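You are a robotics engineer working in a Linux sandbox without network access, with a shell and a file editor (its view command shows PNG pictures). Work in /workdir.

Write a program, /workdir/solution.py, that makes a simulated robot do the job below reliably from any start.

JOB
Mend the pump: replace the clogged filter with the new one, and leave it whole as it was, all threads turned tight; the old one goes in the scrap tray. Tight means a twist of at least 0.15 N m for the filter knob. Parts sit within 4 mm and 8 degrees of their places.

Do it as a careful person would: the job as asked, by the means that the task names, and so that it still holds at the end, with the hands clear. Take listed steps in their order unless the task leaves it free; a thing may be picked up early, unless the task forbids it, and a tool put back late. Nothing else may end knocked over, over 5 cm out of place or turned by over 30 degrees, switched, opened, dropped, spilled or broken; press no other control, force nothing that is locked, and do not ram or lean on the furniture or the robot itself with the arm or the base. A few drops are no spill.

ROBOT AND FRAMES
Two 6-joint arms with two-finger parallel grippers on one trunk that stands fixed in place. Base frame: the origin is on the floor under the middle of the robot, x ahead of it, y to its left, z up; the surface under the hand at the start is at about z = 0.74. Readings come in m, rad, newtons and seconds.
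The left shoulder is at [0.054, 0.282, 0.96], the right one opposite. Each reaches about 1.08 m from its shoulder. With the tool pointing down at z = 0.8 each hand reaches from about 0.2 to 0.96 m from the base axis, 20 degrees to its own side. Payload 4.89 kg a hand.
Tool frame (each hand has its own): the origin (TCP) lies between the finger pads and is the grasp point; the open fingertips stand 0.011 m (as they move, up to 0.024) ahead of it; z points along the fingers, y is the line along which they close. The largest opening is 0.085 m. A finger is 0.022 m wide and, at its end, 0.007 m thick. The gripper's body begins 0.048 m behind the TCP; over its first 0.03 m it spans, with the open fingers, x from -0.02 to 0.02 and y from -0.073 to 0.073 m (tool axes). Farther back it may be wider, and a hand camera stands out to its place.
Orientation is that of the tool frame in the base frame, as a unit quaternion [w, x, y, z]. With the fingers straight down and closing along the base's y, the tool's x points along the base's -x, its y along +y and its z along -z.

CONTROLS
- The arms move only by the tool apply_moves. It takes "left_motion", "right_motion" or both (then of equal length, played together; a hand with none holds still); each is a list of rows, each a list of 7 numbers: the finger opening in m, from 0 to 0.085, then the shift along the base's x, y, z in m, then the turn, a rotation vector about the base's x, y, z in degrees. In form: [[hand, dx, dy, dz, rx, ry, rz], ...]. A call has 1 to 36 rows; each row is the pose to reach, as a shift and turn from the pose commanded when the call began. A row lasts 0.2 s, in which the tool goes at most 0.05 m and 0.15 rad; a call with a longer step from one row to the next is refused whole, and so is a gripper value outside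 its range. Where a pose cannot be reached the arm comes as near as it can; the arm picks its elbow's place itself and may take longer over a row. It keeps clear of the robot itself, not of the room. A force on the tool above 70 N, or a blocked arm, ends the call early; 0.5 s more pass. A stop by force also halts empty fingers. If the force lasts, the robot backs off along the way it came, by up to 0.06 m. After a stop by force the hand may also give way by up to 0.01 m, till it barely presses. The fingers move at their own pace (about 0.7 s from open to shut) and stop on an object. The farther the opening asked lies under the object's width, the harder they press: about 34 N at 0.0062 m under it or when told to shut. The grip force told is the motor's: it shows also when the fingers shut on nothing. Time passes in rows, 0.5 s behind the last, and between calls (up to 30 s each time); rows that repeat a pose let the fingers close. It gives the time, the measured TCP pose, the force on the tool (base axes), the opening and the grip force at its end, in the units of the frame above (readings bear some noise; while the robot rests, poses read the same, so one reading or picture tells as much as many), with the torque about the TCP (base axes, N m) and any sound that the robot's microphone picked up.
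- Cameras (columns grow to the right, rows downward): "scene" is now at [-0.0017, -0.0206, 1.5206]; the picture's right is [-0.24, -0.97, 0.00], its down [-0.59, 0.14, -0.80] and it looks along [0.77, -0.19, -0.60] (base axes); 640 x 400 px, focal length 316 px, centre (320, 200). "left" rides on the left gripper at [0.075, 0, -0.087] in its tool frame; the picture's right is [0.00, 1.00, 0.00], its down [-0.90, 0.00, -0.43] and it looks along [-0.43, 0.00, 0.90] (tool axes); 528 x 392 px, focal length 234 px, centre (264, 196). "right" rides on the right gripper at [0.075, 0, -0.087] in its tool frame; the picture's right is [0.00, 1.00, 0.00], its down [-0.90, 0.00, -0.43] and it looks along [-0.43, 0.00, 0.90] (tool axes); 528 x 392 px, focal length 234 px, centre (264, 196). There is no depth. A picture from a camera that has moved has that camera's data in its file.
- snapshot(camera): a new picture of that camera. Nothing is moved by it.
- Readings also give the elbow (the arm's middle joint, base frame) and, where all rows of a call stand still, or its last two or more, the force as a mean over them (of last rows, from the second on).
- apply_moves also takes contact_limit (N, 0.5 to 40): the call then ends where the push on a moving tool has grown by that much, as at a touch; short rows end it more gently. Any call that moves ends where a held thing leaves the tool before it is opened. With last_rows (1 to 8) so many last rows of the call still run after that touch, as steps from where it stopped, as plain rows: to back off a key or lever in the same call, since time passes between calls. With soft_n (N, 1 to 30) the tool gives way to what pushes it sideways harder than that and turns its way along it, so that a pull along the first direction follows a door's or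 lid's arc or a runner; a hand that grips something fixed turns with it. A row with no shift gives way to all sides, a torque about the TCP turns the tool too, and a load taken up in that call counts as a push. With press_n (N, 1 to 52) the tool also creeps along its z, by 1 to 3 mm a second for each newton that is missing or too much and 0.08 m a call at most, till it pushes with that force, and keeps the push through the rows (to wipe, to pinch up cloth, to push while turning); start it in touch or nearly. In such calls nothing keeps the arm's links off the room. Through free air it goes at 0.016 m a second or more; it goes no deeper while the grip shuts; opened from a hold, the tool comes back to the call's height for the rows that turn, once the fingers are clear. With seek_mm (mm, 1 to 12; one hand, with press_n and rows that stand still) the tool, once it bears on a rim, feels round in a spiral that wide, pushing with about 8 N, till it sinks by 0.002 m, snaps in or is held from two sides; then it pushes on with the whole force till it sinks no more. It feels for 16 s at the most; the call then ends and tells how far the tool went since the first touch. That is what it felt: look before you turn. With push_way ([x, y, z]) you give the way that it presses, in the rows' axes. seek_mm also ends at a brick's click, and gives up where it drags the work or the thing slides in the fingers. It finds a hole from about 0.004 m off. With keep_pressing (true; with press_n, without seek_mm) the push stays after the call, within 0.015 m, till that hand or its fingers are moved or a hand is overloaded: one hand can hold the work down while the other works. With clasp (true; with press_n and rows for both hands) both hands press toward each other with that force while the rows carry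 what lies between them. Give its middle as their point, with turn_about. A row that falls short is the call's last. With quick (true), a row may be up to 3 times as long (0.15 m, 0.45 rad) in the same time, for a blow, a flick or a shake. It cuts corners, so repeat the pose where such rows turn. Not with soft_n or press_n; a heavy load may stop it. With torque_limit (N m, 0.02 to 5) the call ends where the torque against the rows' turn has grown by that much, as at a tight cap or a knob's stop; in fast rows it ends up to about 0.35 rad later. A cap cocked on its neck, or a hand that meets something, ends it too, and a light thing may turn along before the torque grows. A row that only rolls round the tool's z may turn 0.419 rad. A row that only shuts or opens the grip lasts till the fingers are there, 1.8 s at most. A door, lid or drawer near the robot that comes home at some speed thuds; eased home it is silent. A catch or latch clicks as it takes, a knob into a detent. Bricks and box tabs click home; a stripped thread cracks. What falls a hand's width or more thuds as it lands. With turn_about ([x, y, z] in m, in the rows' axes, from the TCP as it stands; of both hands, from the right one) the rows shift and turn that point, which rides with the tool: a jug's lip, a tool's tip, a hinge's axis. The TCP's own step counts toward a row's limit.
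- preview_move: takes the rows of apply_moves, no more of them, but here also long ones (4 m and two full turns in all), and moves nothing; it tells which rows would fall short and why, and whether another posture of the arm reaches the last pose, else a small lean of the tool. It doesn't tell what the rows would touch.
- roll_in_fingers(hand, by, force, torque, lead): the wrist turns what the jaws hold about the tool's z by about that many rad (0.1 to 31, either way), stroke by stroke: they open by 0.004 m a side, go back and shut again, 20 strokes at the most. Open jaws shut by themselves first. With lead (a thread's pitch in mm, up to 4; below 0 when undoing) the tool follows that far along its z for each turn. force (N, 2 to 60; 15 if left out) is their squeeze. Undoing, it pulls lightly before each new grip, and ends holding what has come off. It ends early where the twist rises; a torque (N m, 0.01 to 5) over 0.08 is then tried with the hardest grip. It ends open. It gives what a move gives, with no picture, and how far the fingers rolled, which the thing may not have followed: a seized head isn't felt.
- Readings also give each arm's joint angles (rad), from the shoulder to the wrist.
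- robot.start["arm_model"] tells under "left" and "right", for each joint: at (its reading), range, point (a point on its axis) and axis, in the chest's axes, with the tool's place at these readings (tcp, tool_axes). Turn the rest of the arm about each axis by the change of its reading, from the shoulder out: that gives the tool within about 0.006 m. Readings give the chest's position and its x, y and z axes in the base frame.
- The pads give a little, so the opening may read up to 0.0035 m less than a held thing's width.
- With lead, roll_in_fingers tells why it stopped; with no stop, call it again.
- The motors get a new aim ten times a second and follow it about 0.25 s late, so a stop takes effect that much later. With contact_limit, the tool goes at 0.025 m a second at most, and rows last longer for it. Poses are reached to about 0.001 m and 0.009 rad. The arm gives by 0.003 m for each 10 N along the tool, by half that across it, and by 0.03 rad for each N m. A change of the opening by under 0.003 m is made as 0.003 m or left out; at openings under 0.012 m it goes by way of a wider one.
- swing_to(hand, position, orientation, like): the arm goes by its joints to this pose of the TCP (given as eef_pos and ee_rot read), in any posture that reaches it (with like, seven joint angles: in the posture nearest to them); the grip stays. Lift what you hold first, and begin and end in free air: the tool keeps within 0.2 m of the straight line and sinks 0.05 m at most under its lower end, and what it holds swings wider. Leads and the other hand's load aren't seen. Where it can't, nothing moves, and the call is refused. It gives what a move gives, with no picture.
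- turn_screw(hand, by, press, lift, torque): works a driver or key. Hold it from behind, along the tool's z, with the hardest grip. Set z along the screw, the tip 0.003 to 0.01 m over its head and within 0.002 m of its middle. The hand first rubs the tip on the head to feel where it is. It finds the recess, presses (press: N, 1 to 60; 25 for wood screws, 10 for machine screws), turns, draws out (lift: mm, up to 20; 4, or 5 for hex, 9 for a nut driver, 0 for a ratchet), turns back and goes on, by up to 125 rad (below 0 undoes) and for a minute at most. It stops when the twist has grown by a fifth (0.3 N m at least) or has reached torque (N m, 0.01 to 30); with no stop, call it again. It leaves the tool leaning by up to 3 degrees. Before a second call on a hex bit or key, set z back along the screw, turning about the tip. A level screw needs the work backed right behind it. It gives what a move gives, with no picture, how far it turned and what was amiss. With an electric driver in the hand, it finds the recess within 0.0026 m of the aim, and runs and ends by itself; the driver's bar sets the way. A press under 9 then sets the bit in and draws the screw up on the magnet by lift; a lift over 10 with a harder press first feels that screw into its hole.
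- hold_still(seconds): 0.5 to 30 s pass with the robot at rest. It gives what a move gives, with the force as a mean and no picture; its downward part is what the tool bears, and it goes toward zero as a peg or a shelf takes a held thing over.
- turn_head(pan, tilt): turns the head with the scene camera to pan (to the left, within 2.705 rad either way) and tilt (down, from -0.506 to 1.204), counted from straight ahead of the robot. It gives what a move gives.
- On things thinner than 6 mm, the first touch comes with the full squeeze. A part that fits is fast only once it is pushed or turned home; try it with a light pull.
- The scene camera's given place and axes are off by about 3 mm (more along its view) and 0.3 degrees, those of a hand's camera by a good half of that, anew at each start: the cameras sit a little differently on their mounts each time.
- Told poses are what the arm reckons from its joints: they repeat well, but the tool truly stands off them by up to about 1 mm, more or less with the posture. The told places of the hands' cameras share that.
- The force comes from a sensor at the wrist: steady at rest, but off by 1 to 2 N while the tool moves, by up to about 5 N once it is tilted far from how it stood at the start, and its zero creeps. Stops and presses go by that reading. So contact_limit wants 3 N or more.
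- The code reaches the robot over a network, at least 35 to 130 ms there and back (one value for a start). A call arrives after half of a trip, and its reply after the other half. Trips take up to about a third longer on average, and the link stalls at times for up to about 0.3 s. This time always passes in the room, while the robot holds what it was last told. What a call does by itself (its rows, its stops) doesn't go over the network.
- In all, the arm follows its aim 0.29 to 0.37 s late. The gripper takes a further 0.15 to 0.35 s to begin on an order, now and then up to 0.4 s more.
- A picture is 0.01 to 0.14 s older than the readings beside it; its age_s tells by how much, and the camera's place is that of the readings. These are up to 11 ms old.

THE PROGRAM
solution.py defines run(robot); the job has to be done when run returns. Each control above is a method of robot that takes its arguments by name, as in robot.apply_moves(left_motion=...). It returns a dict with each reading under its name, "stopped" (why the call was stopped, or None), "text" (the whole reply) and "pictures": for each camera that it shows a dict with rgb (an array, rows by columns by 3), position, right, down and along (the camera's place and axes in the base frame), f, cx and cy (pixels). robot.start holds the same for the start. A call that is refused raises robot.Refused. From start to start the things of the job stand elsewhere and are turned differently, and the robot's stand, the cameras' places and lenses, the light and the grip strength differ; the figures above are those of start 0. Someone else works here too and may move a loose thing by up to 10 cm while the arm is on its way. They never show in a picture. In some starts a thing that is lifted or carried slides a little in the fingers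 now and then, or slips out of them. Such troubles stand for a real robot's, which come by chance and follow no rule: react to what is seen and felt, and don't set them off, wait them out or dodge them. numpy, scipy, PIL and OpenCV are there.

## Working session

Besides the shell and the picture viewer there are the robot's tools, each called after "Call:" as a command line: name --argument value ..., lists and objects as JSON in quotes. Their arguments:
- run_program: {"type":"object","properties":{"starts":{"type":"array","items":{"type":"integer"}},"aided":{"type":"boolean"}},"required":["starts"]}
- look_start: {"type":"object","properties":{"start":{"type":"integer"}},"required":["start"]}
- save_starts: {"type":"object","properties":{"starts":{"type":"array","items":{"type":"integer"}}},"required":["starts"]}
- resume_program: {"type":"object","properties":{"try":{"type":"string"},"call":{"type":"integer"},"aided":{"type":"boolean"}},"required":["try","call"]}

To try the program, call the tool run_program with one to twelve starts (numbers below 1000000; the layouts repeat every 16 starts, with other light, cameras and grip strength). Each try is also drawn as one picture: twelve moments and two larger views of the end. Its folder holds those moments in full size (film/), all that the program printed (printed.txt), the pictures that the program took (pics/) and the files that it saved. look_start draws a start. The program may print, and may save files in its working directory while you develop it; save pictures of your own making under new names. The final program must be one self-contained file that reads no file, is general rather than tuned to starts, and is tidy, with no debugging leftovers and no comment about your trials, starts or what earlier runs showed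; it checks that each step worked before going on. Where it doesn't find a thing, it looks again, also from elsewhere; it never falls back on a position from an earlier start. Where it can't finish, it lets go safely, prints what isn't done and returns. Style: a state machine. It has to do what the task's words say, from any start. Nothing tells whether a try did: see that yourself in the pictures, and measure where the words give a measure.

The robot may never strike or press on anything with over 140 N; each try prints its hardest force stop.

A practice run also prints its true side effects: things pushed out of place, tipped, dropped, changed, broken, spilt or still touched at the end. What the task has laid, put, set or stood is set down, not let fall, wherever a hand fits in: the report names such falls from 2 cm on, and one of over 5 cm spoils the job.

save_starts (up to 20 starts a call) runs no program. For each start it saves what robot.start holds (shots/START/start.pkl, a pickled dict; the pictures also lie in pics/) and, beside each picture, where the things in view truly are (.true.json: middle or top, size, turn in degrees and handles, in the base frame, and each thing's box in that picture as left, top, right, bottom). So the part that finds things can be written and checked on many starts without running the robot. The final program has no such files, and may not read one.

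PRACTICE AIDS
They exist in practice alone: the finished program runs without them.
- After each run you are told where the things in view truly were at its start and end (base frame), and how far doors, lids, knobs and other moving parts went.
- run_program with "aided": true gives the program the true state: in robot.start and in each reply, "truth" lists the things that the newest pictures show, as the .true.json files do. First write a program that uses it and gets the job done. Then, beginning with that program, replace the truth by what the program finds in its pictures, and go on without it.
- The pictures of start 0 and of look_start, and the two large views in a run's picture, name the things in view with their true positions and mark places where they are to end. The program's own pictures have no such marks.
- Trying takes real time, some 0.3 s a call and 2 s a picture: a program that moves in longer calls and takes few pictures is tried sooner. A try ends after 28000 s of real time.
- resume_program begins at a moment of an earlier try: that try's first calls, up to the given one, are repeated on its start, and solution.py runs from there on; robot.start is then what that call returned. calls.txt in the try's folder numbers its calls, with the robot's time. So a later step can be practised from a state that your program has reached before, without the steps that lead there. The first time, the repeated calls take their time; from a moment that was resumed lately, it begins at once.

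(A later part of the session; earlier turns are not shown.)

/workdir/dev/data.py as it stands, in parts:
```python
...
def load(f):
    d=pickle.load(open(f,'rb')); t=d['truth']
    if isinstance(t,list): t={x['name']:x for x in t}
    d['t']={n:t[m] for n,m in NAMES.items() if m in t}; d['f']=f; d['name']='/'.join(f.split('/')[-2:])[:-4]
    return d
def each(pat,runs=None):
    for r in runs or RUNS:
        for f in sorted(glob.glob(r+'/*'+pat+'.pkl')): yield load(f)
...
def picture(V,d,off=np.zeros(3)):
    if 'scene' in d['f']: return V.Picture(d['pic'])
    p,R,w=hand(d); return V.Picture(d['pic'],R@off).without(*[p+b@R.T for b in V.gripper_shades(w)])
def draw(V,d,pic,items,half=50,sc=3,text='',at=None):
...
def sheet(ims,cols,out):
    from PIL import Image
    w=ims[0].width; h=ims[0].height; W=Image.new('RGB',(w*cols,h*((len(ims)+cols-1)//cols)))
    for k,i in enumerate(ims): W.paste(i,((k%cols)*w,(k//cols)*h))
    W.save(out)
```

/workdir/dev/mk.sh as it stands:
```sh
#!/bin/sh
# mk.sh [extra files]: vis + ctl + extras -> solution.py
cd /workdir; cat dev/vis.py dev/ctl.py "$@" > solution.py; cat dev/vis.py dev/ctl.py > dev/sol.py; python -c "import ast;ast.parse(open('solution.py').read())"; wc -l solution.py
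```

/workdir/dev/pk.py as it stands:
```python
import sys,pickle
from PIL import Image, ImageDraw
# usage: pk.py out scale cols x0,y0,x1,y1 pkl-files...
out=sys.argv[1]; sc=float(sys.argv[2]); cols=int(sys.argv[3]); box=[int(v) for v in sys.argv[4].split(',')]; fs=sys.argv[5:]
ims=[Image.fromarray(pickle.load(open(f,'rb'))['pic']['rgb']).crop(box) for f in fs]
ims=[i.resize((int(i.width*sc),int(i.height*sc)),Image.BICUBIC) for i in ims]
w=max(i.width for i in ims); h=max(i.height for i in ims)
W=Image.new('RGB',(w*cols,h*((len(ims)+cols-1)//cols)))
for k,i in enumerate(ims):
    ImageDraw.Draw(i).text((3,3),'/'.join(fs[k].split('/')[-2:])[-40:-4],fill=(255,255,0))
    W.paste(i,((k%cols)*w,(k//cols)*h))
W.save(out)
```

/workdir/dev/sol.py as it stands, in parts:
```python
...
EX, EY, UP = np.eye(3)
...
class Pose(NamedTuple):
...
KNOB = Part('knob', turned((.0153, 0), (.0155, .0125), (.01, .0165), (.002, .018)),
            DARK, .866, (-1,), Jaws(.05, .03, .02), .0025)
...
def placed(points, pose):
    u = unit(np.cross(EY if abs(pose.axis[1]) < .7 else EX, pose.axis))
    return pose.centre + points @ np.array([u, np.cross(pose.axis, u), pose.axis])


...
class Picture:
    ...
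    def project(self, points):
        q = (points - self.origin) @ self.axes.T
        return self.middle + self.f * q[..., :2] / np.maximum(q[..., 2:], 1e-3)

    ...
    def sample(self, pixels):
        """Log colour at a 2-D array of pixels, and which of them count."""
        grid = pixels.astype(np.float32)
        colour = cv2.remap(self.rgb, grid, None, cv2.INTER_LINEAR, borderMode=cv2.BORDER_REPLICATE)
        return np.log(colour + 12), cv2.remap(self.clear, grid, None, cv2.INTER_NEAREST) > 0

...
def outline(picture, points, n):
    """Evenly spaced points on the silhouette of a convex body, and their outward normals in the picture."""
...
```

```bash
cd /workdir && dev/mk.sh dev/log.py && time python /tmp/t11.py 2>&1 | tail -90
```

```text
1322 solution.py
012_start10/026_new_near new 0.20 next 0.15 [-7.2 -8.6  2.2] [-0.7  0.7  0.0] 0
012_start9/026_new_near new 0.41 next 0.41 [  13.1 -114.1    2.3] [ 1.0 -0.0  0.0] 0
008_start11/002_survey_scene new 0.71 next 0.66 [  95.1 -733.5  -12.2] [-0.1  1.0  0.0] 0
008_start5/002_survey_scene new 0.57 next 0.55 [-2.5 -8.1  0.0] [ 0.0  0.0  1.0] 0
012_start11/002_survey_scene new 0.71 next 0.67 [  95.7 -733.9  -12.2] [-0.2  1.0  0.0] 0
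012_start12/002_survey_scene new 0.58 next 0.54 [ 196.3 -723.8  -11.9] [ 0.8  0.6  0.0] 0
008_start5/013_knob_near knob 0.50 next 0.46 [-17.5 -21.5   6.4] [-0.8  0.6  0.0] 0
008_start5/016_knob_near knob 0.39 next 0.36 [-1.5 -0.4  0.5] [ 0.0  0.0  1.0] 0
008_start5/009_knob_lost knob 0.46 next 0.46 [-25.5  78.6   6.4] [-1.0  0.1  0.0] 0
008_start5/010_knob_lost_scene knob 0.89 next 0.87 [249.9 490.5  -7.5] [-0.2  1.0  0.0] 0
008_start5/011_knob_lost2 knob 0.38 next 0.37 [ 8.4  1.8  6.5] [-1.0 -0.1  0.0] 0
012_start14/009_knob_lost knob 0.20 next 0.15 [28.9 -7.1  0.5] [ 0.5 -0.8  0.0] 142
012_start14/010_knob_lost_survey knob 0.00 next 0.00 [-543.0 -257.0 -749.0] [ 0.0  0.0  1.0] 180
012_start14/011_knob_lost_scene knob 0.99 next 0.99 [ 3.8  2.0  0.0] [ 0.0  0.0 -1.0] 180
012_start14/012_knob_lost2 knob 0.88 next 0.60 [ 1.2  1.4 -0.4] [ 0.0  0.0 -1.0] 180
012_start14/013_knob_lost3 knob 0.86 next 0.59 [ 1.1  1.6 -0.4] [ 0.0  0.0 -1.0] 180
012_start2/009_knob_lost knob 0.88 next 0.78 [ 0.8 -4.8  0.4] [ 1.0 -0.2  0.0] 90
012_start2/010_knob_lost_survey knob 0.96 next 0.83 [ 0.3  0.5  0.7] [ 1.0 -0.2  0.0] 85
012_start2/011_knob_lost_scene knob 0.99 next 0.99 [-2.5  3.2  0.5] [-1.0  0.2  0.0] 85
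012_start2/012_knob_lost2 knob 0.87 next 0.76 [ 0.7  0.0  0.1] [ 1.0 -0.2  0.0] 85
012_start2/013_knob_lost3 knob 0.74 next 0.73 [ 0.5 -0.0 -0.0] [ 1.0 -0.2  0.0] 85
012_start11/024_mid_scene knob 0.92 next 0.86 [ 257.7 -591.8    6.6] [ 0.5  0.9  0.0] 0
012_start9/035_plate_near plate 0.00 next 0.00 [  8.5  -0.3 -37.8] [ 0.0  0.0 -1.0] 0
008_start14/017_plate_lost2 plate 0.88 next 0.36 [ 0.3  1.2  0.5] [ 0.0  0.0 -1.0] 180
012_start6/017_plate_lost2 plate -0.05 next 0.00 [ 65.5  40.4 -98.0] [ 0.0  0.0  1.0] 0
012_start10/024_mid_scene plate 0.99 next 0.99 [ 29.3   9.8 -37.9] [ 0.0  0.0  1.0] 0
012_start11/024_mid_scene plate 0.53 next 0.50 [ 178.1 -282.5  -20.0] [ 0.0  0.0  1.0] 0
012_start4/024_mid_scene plate 0.97 next 0.97 [ 21.1  10.4 -38.0] [ 0.0  0.0 -1.0] 0
012_start8/024_mid_scene plate 0.97 next 0.97 [ 34.2  13.3 -38.1] [ 0.0  0.0 -1.0] 0
012_start3/049_cage_near cage 0.22 next 0.18 [  29.9  128.8    4.5] [ 1.0  0.1  0.0] 0
012_start3/051_cage_near cage 0.21 next 0.18 [13.2 -0.2  0.1] [ 0.0  0.0 -1.0] 0
008_start1/028_old_parked old 0.29 next 0.21 [ 48.1  18.3   1.8] [ 0.2  1.0  0.0] 0
008_start5/039_old_parked old 0.30 next 0.27 [  37.0 -152.8  -16.2] [ 0.7  0.7  0.0] 0
012_start10/023_old_parked old 0.38 next 0.31 [ 44.8  19.2   2.2] [-0.0  1.0  0.0] 0
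012_start11/023_old_parked old 0.44 next 0.31 [  58.9 -154.7  -16.1] [ 1.0 -0.2  0.0] 0
012_start13/028_old_parked old 0.34 next 0.32 [  33.5 -156.5  -16.0] [ 1.0  0.2  0.0] 0
012_start4/023_old_parked old 0.42 next 0.35 [ 41.8 -18.4   1.9] [ 0.0  1.0  0.0] 0
012_start6/035_old_parked old 0.44 next 0.39 [  97.4 -157.6  -16.0] [ 1.0 -0.3  0.0] 0
012_start7/028_old_parked old 0.31 next 0.28 [72.8 36.4 -4.1] [ 0.0  0.0  1.0] 0
012_start8/023_old_parked old 0.37 next 0.34 [ 79.2 119.4  -2.1] [-0.0  1.0  0.0] 0
012_start9/023_old_parked old 0.32 next 0.30 [  33.0 -157.2  -16.1] [ 1.0  0.2  0.0] 0
008_start5/073_end2 old 0.48 next 0.45 [ 54.9 -95.6 -15.9] [ 0.0  1.0  0.0] 0
012_start10/050_end2 old 0.50 next 0.48 [ 43.2 -91.9 -15.8] [ 1.0  0.0  0.0] 0
012_start11/050_end2 old 0.53 next 0.51 [ 25.0  26.8   2.1] [ 0.7  0.7  0.0] 0
012_start4/050_end2 old 0.57 next 0.52 [ 41.0 -92.4 -15.9] [ 1.0 -0.1  0.0] 0
012_start8/051_end2 old 0.51 next 0.50 [ 0.7 -2.5  2.1] [ 0.7  0.8  0.0] 0
008_start1/029_mid_scene old 0.80 next 0.80 [ -61.0 -422.1  -15.9] [-0.0  1.0  0.0] 0
008_start5/040_mid_scene old 0.76 next 0.66 [ -12.5 -334.1  -15.9] [-0.0  1.0  0.0] 0
012_start10/024_mid_scene old 0.71 next 0.61 [ -18.9 -304.0  -16.0] [-0.1  1.0  0.0] 0
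012_start11/024_mid_scene old 0.59 next 0.58 [ -42.5 -431.7  -16.0] [ 0.5  0.8  0.0] 0
012_start12/029_mid_scene old 0.76 next 0.70 [ -87.7 -302.9  -15.9] [-0.3  1.0  0.0] 0
012_start13/029_mid_scene old 0.76 next 0.66 [ -55.0 -282.0  -16.0] [-0.2  1.0  0.0] 0
012_start3/029_mid_scene old 0.75 next 0.72 [ -93.1 -248.6  -15.8] [-0.4  0.9  0.0] 0
012_start4/024_mid_scene old 0.77 next 0.72 [-131.1 -279.7  -16.0] [-0.3  0.9  0.0] 0
012_start6/036_mid_scene old 0.74 next 0.69 [-137.7 -292.6  -16.0] [-0.3  1.0  0.0] 0
012_start7/029_mid_scene old 0.74 next 0.59 [ -88.8 -311.3  -16.0] [-0.3  1.0  0.0] 0
012_start8/024_mid_scene old 0.80 next 0.66 [-133.0 -282.0  -16.0] [-0.3  0.9  0.0] 0
012_start9/024_mid_scene old 0.73 next 0.67 [ -56.6 -296.2  -16.0] [-0.2  1.0  0.0] 0
('new', '001_survey') 16 [ 0.88  0.08  0.11  0.13] [ 0.99  0.40  1.46  0.23]
('new', 'new_near') 11 [ 0.92  0.38  0.11  0.09] [ 0.99  0.73  2.98  0.16]
('new', 'survey_scene') 13 [ 0.57  0.00  1.96  0.15] [  0.96   0.24  12.22   0.20]
('knob', 'knob_parked') 14 [ 0.79  0.29  0.33  0.33] [ 0.90  0.42  1.19  0.42]
('knob', 'knob_near') 13 [ 0.39  0.03  0.43  0.29] [ 0.89  0.45  1.65  0.40]
('knob', 'knob_lost*') 7 [ 0.74  0.00  0.55  0.22] [ 0.99  0.28  4.27  0.38]
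('knob', 'mid_scene') 11 [ 0.98  0.00  0.49  0.25] [ 1.00  0.01  9.30  0.36]
('plate', 'plate_near') 11 [ 0.94  0.47  0.38  0.06] [ 0.99  0.95  1.07  0.09]
('plate', 'plate_lost2') 1 [ 0.88  0.52  1.30  0.04] [ 0.88  0.52  1.30  0.04]
('plate', 'mid_scene') 8 [ 0.94  0.01  0.72  0.10] [  0.99   0.02  12.93   0.13]
('cage', 'cage_near') 6 [ 0.95  0.30  0.18  0.19] [ 0.97  0.30  1.22  0.31]
('old', 'old_parked') 2 [ 0.97  0.59  0.93  0.20] [ 0.98  0.60  1.29  0.22]
('old', 'end2') 7 [ 0.94  0.26  0.58  0.17] [ 0.97  0.36  2.94  0.21]
real	0m38.259s
user	0m37.658s
sys	0m0.595s
```

View /workdir/m1.png

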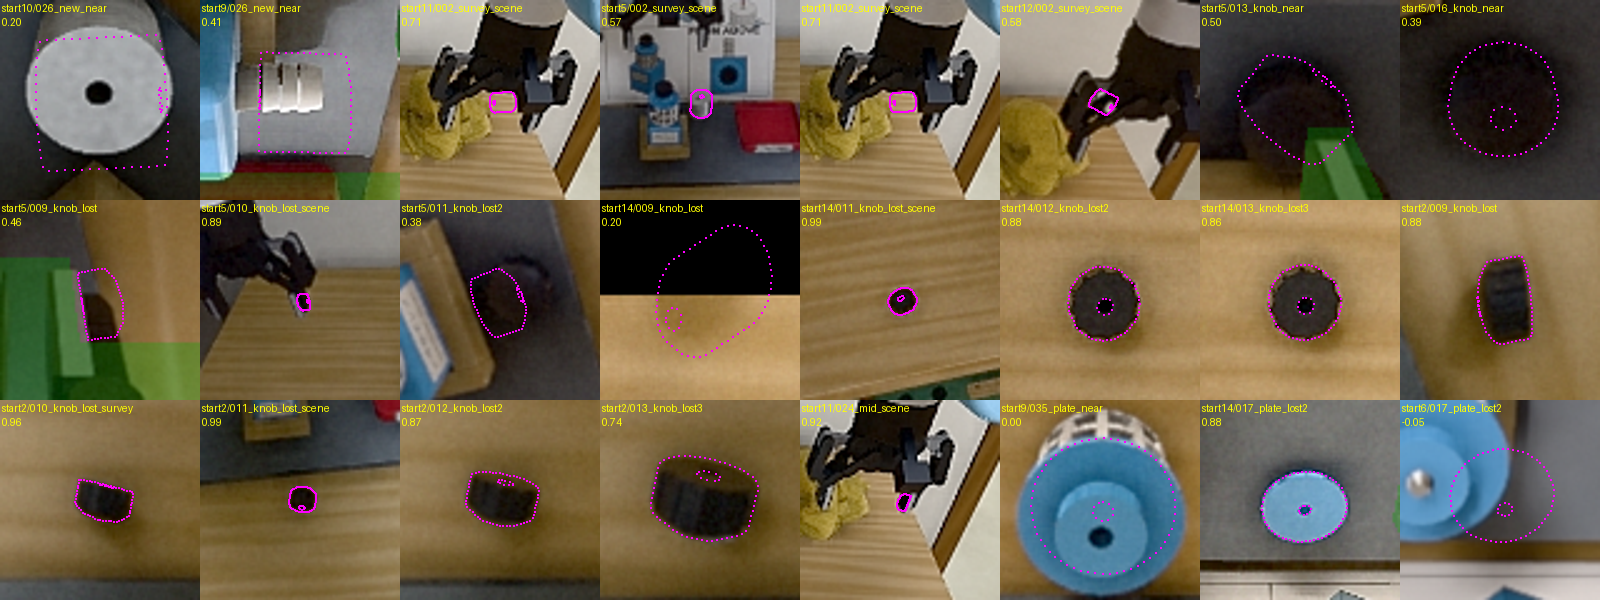

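```bash
cd /workdir && python dev/pk.py m2.png 0.75 4 0,0,528,392 runs/008_start1/028_old_parked.pkl runs/008_start5/039_old_parked.pkl runs/012_start11/023_old_parked.pkl runs/008_start5/073_end2.pkl runs/012_start10/026_new_near.pkl runs/012_start9/035_plate_near.pkl runs/012_start3/051_cage_near.pkl runs/008_start5/013_knob_near.pkl runs/012_start14/009_knob_lost.pkl runs/012_start6/017_plate_lost2.pkl runs/012_start3/049_cage_near.pkl runs/012_start9/026_new_near.pkl
```

```text
(no output)
```

View /workdir/m2.png

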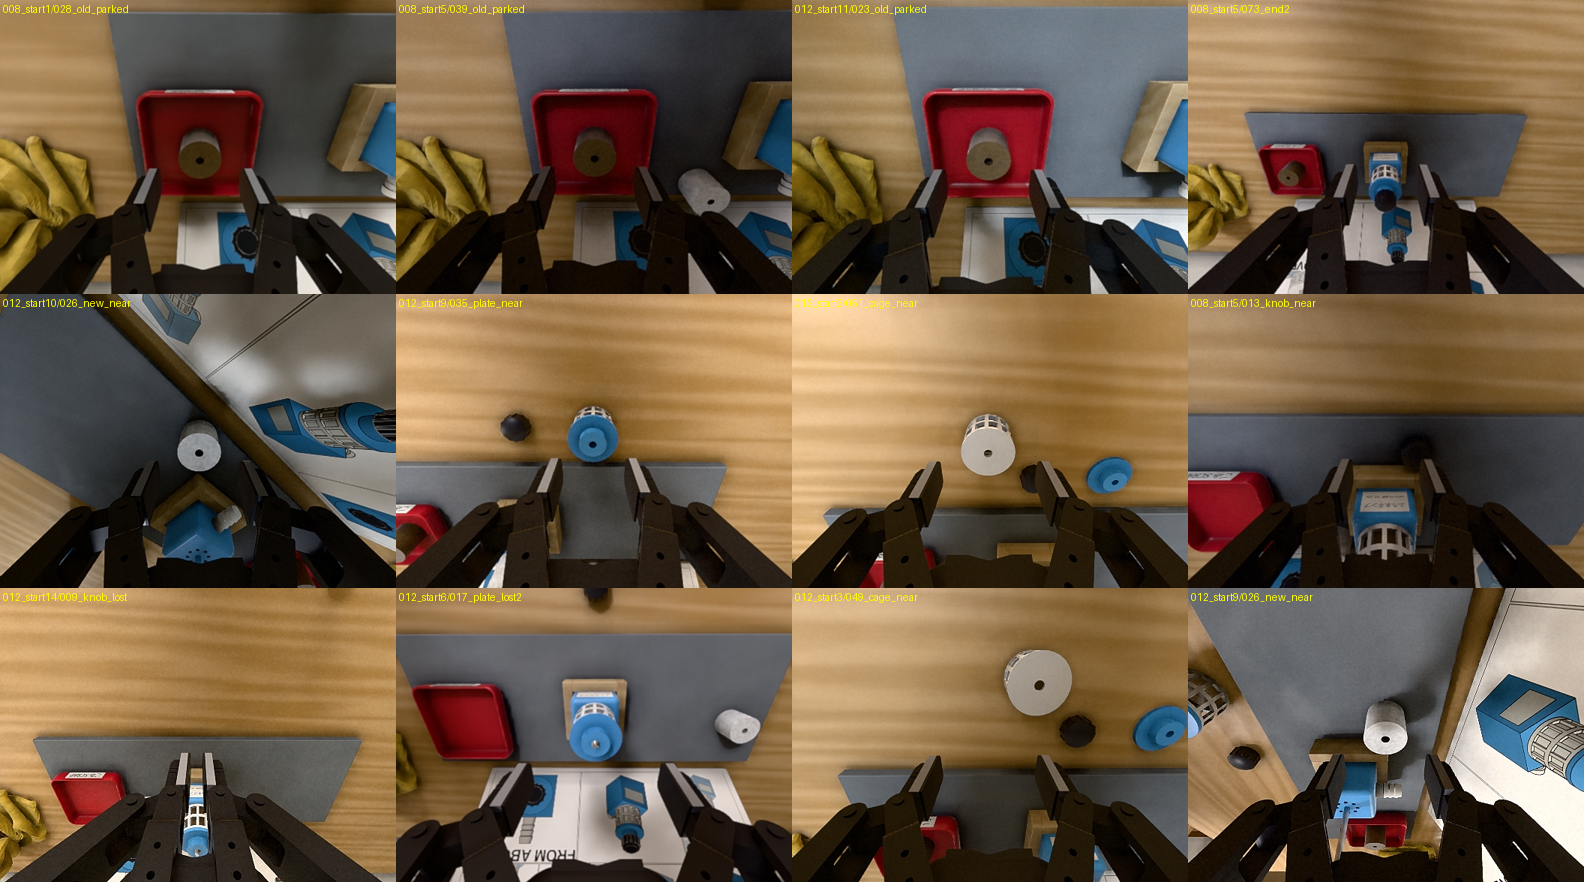

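```bash
cd /workdir && cat > /tmp/t12.py <<'E'
import sys; sys.path.insert(0,'/workdir/dev')
from data import *
import sol as V
from sol import *
np.set_printoptions(precision=2,suppress=True,linewidth=250)
cal=pickle.load(open('/tmp/cal.pkl','rb')); ims=[]
for d in each('knob_[nl]*',['/workdir/runs/008_start5']):
    side,off,p=cal[d['f'].rsplit('/',1)[0]]
    pic=picture(V,d,off*(d['side']==side)); c=np.array(d['t']['knob']['centre'])
    pts,n=outline(pic,placed(KNOB.points,Pose(c,UP)),12); px=pic.project(pts)[:,None]+np.array([-2,2,5])[:,None]*n[:,None]
    col,seen=pic.sample(px); print(d['name'],c-p); print(np.hstack([np.exp(col[:,0])-12,col[:,0]-col[:,1],col[:,0]-col[:,2]])[seen.all(1)])
    d['pic']['rgb']=(d['pic']['rgb'].astype(float)*3).clip(0,255)
    ims.append(draw(V,d,pic,[],40,4,at=c))
sheet(ims,6,'m1.png')
E
python /tmp/t12.py
```

```text
008_start5/008_knob_lifted [0.   0.   0.89]
[[22.46 18.21 20.69 -1.23 -1.13 -0.67 -1.22 -1.09 -0.57]
 [32.72 30.15 33.11 -0.8  -0.64 -0.25 -0.92 -0.71 -0.15]
 [13.09  9.22 11.78 -1.31 -1.22 -0.72 -1.53 -1.44 -0.85]
 [ 1.13 12.19 24.75 -0.51 -0.86 -0.74  0.03 -0.59 -0.56]
 [ 2.93 10.32 19.96 -0.01 -0.87 -0.89 -0.11 -1.01 -0.99]
 [ 1.26  4.71 13.91 -0.52 -1.35 -1.26 -0.63 -1.46 -1.38]]
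008_start5/009_knob_lost [-0.07  0.    0.76]
[[16.31  9.02 10.62  0.02 -0.25 -0.3  -0.16 -0.39 -0.43]
 [ 9.86  3.9   4.65 -0.2  -0.4  -0.46 -0.25 -0.48 -0.48]
 [ 9.84  3.97  3.08 -0.13 -0.23 -0.25 -0.2  -0.37 -0.38]
 [11.95  5.76  4.73  0.07  0.01  0.12 -0.02 -0.09  0.02]
 [16.03  8.02  3.56  0.42  0.33  0.22  0.28  0.19  0.14]
 [17.59  9.61  5.32  0.45  0.33  0.27  0.48  0.41  0.29]
 [19.75 11.3  10.64  0.47  0.26  0.03  0.34  0.07 -0.09]
 [ 8.02  4.8   7.86 -0.38 -0.51 -0.5  -0.4  -0.51 -0.47]
 [ 6.33  6.82 10.28 -0.64 -0.61 -0.62 -0.88 -0.83 -0.75]
 [ 5.23  3.99  7.71 -0.67 -0.72 -0.67 -0.97 -1.02 -0.93]
 [12.1   9.38 13.59 -0.35 -0.42 -0.4  -0.53 -0.65 -0.59]
 [17.58 13.17 16.2   0.02 -0.15 -0.18 -0.18 -0.31 -0.32]]
008_start5/010_knob_lost_scene [-0.07  0.    0.76]
[[ 7.7   4.65  3.85 -0.05 -0.32 -0.57 -0.26 -0.48 -0.75]
 [ 7.1   4.52  4.46 -0.35 -0.57 -0.74 -0.51 -0.71 -0.89]
 [ 7.79  5.03  4.84 -0.18 -0.36 -0.48 -0.71 -0.57 -0.12]
 [ 7.02  4.32  3.69 -0.2  -0.28 -0.36 -1.2  -1.09 -0.53]
 [ 5.84  3.67  1.99 -0.14 -0.24 -0.36 -0.77 -0.62 -0.24]
 [ 6.35  4.21  2.26 -0.09 -0.11 -0.2  -0.34 -0.41 -0.5 ]
 [ 7.55  4.67  2.43  0.14  0.12  0.06 -0.13 -0.2  -0.29]
 [ 8.2   3.33  1.32 -0.46 -0.47 -0.22 -0.97 -1.02 -0.68]
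 [ 9.83  4.24  1.51 -0.93 -0.92 -0.28 -1.14 -1.24 -1.02]
 [10.67  4.83  1.51 -0.89 -0.92 -0.26 -1.05 -1.22 -1.22]
 [ 8.66  3.92  1.34 -1.04 -1.04 -0.46 -1.22 -1.31 -1.07]
 [ 7.69  3.94  1.91 -0.47 -0.51 -0.35 -1.22 -1.22 -0.94]]
008_start5/011_knob_lost2 [-0.07  0.    0.76]
[[14.66  8.24  9.36  0.04 -0.12 -0.16 -0.08 -0.27 -0.28]
 [12.35  6.78  6.25 -0.05 -0.1  -0.11 -0.23 -0.35 -0.36]
 [ 9.6   4.62  3.32 -0.13 -0.17 -0.2  -0.32 -0.39 -0.36]
 [15.14  8.19  3.88  0.12  0.05  0.01  0.03 -0.02 -0.1 ]
 [18.85 10.41  6.48  0.32  0.23  0.2   0.51  0.36  0.32]
 [15.21  7.74  3.64  0.48  0.38  0.2   0.57  0.45  0.26]
 [17.33  8.66  6.79  0.53  0.23  0.08  0.51  0.26 -0.07]
 [24.63 17.06 16.91  0.39  0.27  0.1   0.26  0.15 -0.  ]
 [ 6.57  3.76  8.04 -0.54 -0.66 -0.54 -0.71 -0.79 -0.67]
 [ 3.96  2.99  6.11 -0.84 -0.86 -0.8  -1.07 -1.09 -0.96]
 [ 7.67  6.09  9.23 -0.49 -0.53 -0.51 -0.73 -0.77 -0.7 ]
 [ 7.04  3.78  6.46 -0.5  -0.64 -0.6  -0.67 -0.82 -0.75]]
008_start5/013_knob_near [-0.05  0.05  0.76]
[[29.14 27.01 25.34 -0.08 -0.1  -0.08 -0.05 -0.06 -0.05]
 [27.15 23.44 20.86 -0.07 -0.09 -0.06 -0.06 -0.06 -0.09]
 [ 9.57  4.59  3.23 -0.02  0.08  0.01 -0.    0.03  0.02]
 [11.38  6.1   3.84 -0.01 -0.01 -0.12 -0.03 -0.06 -0.04]
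 [17.87 15.28 13.16  0.01  0.04  0.01 -0.03 -0.05 -0.08]
 [27.87 24.96 22.49 -0.01 -0.01 -0.05 -0.01  0.   -0.05]
 [29.33 27.69 25.83  0.    0.04  0.02 -0.04 -0.02 -0.03]
 [31.67 28.46 26.78 -0.03 -0.04 -0.06 -0.05 -0.08 -0.09]]
008_start5/016_knob_near [-0.05  0.08  0.76]
[[13.98  7.76  5.14  0.04 -0.13 -0.24 -0.11 -0.32 -0.43]
 [ 8.32  1.36  1.36 -0.37 -0.71 -0.69 -0.47 -0.82 -0.77]
 [10.79  5.04  1.85 -0.32 -0.46 -0.65 -0.43 -0.66 -0.85]
 [16.35 10.32  6.87 -0.01 -0.16 -0.23 -0.18 -0.33 -0.43]
 [17.36 12.02  8.8   0.14  0.08  0.13  0.06 -0.03 -0.01]
 [10.11  6.6   6.74 -0.03 -0.04  0.17 -0.12 -0.14  0.01]
 [ 8.13  5.2   4.34  0.18  0.15  0.22  0.05  0.04  0.09]
 [ 1.23  0.68  0.43 -0.37 -0.25 -0.21 -0.48 -0.36 -0.27]
 [ 2.63  1.68  1.93 -0.17 -0.09 -0.02 -0.65 -0.55 -0.48]
 [ 3.9   1.5   2.3  -0.26 -0.27 -0.14 -0.55 -0.63 -0.47]
 [ 6.23  3.14  2.77 -0.06 -0.09 -0.18 -0.13 -0.18 -0.23]
 [13.65  7.12  6.26  0.23  0.05 -0.01  0.11 -0.07 -0.12]]
008_start5/019_knob_lifted [-0.05  0.08  0.89]
[[ 9.02  4.81  3.15 -1.24 -1.48 -1.64 -1.22 -1.47 -1.64]
 [11.31  5.58  3.76 -1.1  -1.41 -1.59 -1.09 -1.4  -1.61]
 [14.21  8.48  7.62 -1.03 -1.29 -1.41 -0.99 -1.26 -1.4 ]
 [ 8.86  8.99 16.14 -0.81 -0.75 -0.43 -0.79 -0.74 -0.44]
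 [11.18  8.39 11.02 -0.68 -0.76 -0.66 -0.65 -0.75 -0.6 ]
 [25.08 17.07 13.1  -0.21 -0.42 -0.55 -0.22 -0.42 -0.61]]
008_start5/066_knob_near [-0.15  0.    0.75]
[[14.25  6.74  2.88 -1.03 -1.05 -0.38 -1.11 -1.13 -0.51]
 [14.37  8.41  8.18 -0.86 -0.79  0.16 -1.04 -0.97 -0.06]
 [12.37  9.08 12.76 -1.14 -1.   -0.21 -1.28 -1.12 -0.27]
 [18.1  13.72 14.6  -1.03 -0.9  -0.29 -1.15 -1.02 -0.42]
 [21.09 13.47 12.24 -1.11 -1.11 -0.66 -1.1  -1.08 -0.54]
 [33.17 28.31 27.65 -0.77 -0.63 -0.19 -0.88 -0.76 -0.31]
 [38.4  25.69 18.6  -0.59 -0.62 -0.29 -0.68 -0.7  -0.41]
 [40.78 25.74  5.91 -0.58 -0.64 -0.87 -0.71 -0.79 -1.09]
 [34.34 21.26  6.07 -0.64 -0.7  -0.8  -0.78 -0.85 -0.97]
 [30.12 16.7   2.01 -0.67 -0.77 -0.91 -0.8  -0.91 -1.11]
 [35.37 21.48  3.47 -0.44 -0.47 -0.4  -0.56 -0.59 -0.6 ]
 [12.01  4.25  1.4  -1.09 -1.15 -0.56 -1.16 -1.21 -0.54]]
008_start5/069_knob_lifted [-0.15  0.    0.89]
[[15.31  9.8   6.91 -0.81 -0.77 -0.41 -0.68 -0.87 -0.85]
 [19.59 15.66 15.46 -0.63 -1.01 -1.23 -1.49 -1.58 -1.57]
 [18.44 13.36 12.11 -0.53 -0.56 -0.47 -0.49 -0.98 -1.26]
 [39.98 29.98 21.74 -0.12 -0.31 -0.56 -0.13 -0.3  -0.53]
 [31.15 22.65 13.16 -0.27 -0.35 -0.6  -0.47 -0.37 -0.03]
 [32.63 23.37 16.33 -0.16 -0.35 -0.61 -0.1  -0.18 -0.35]]
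```

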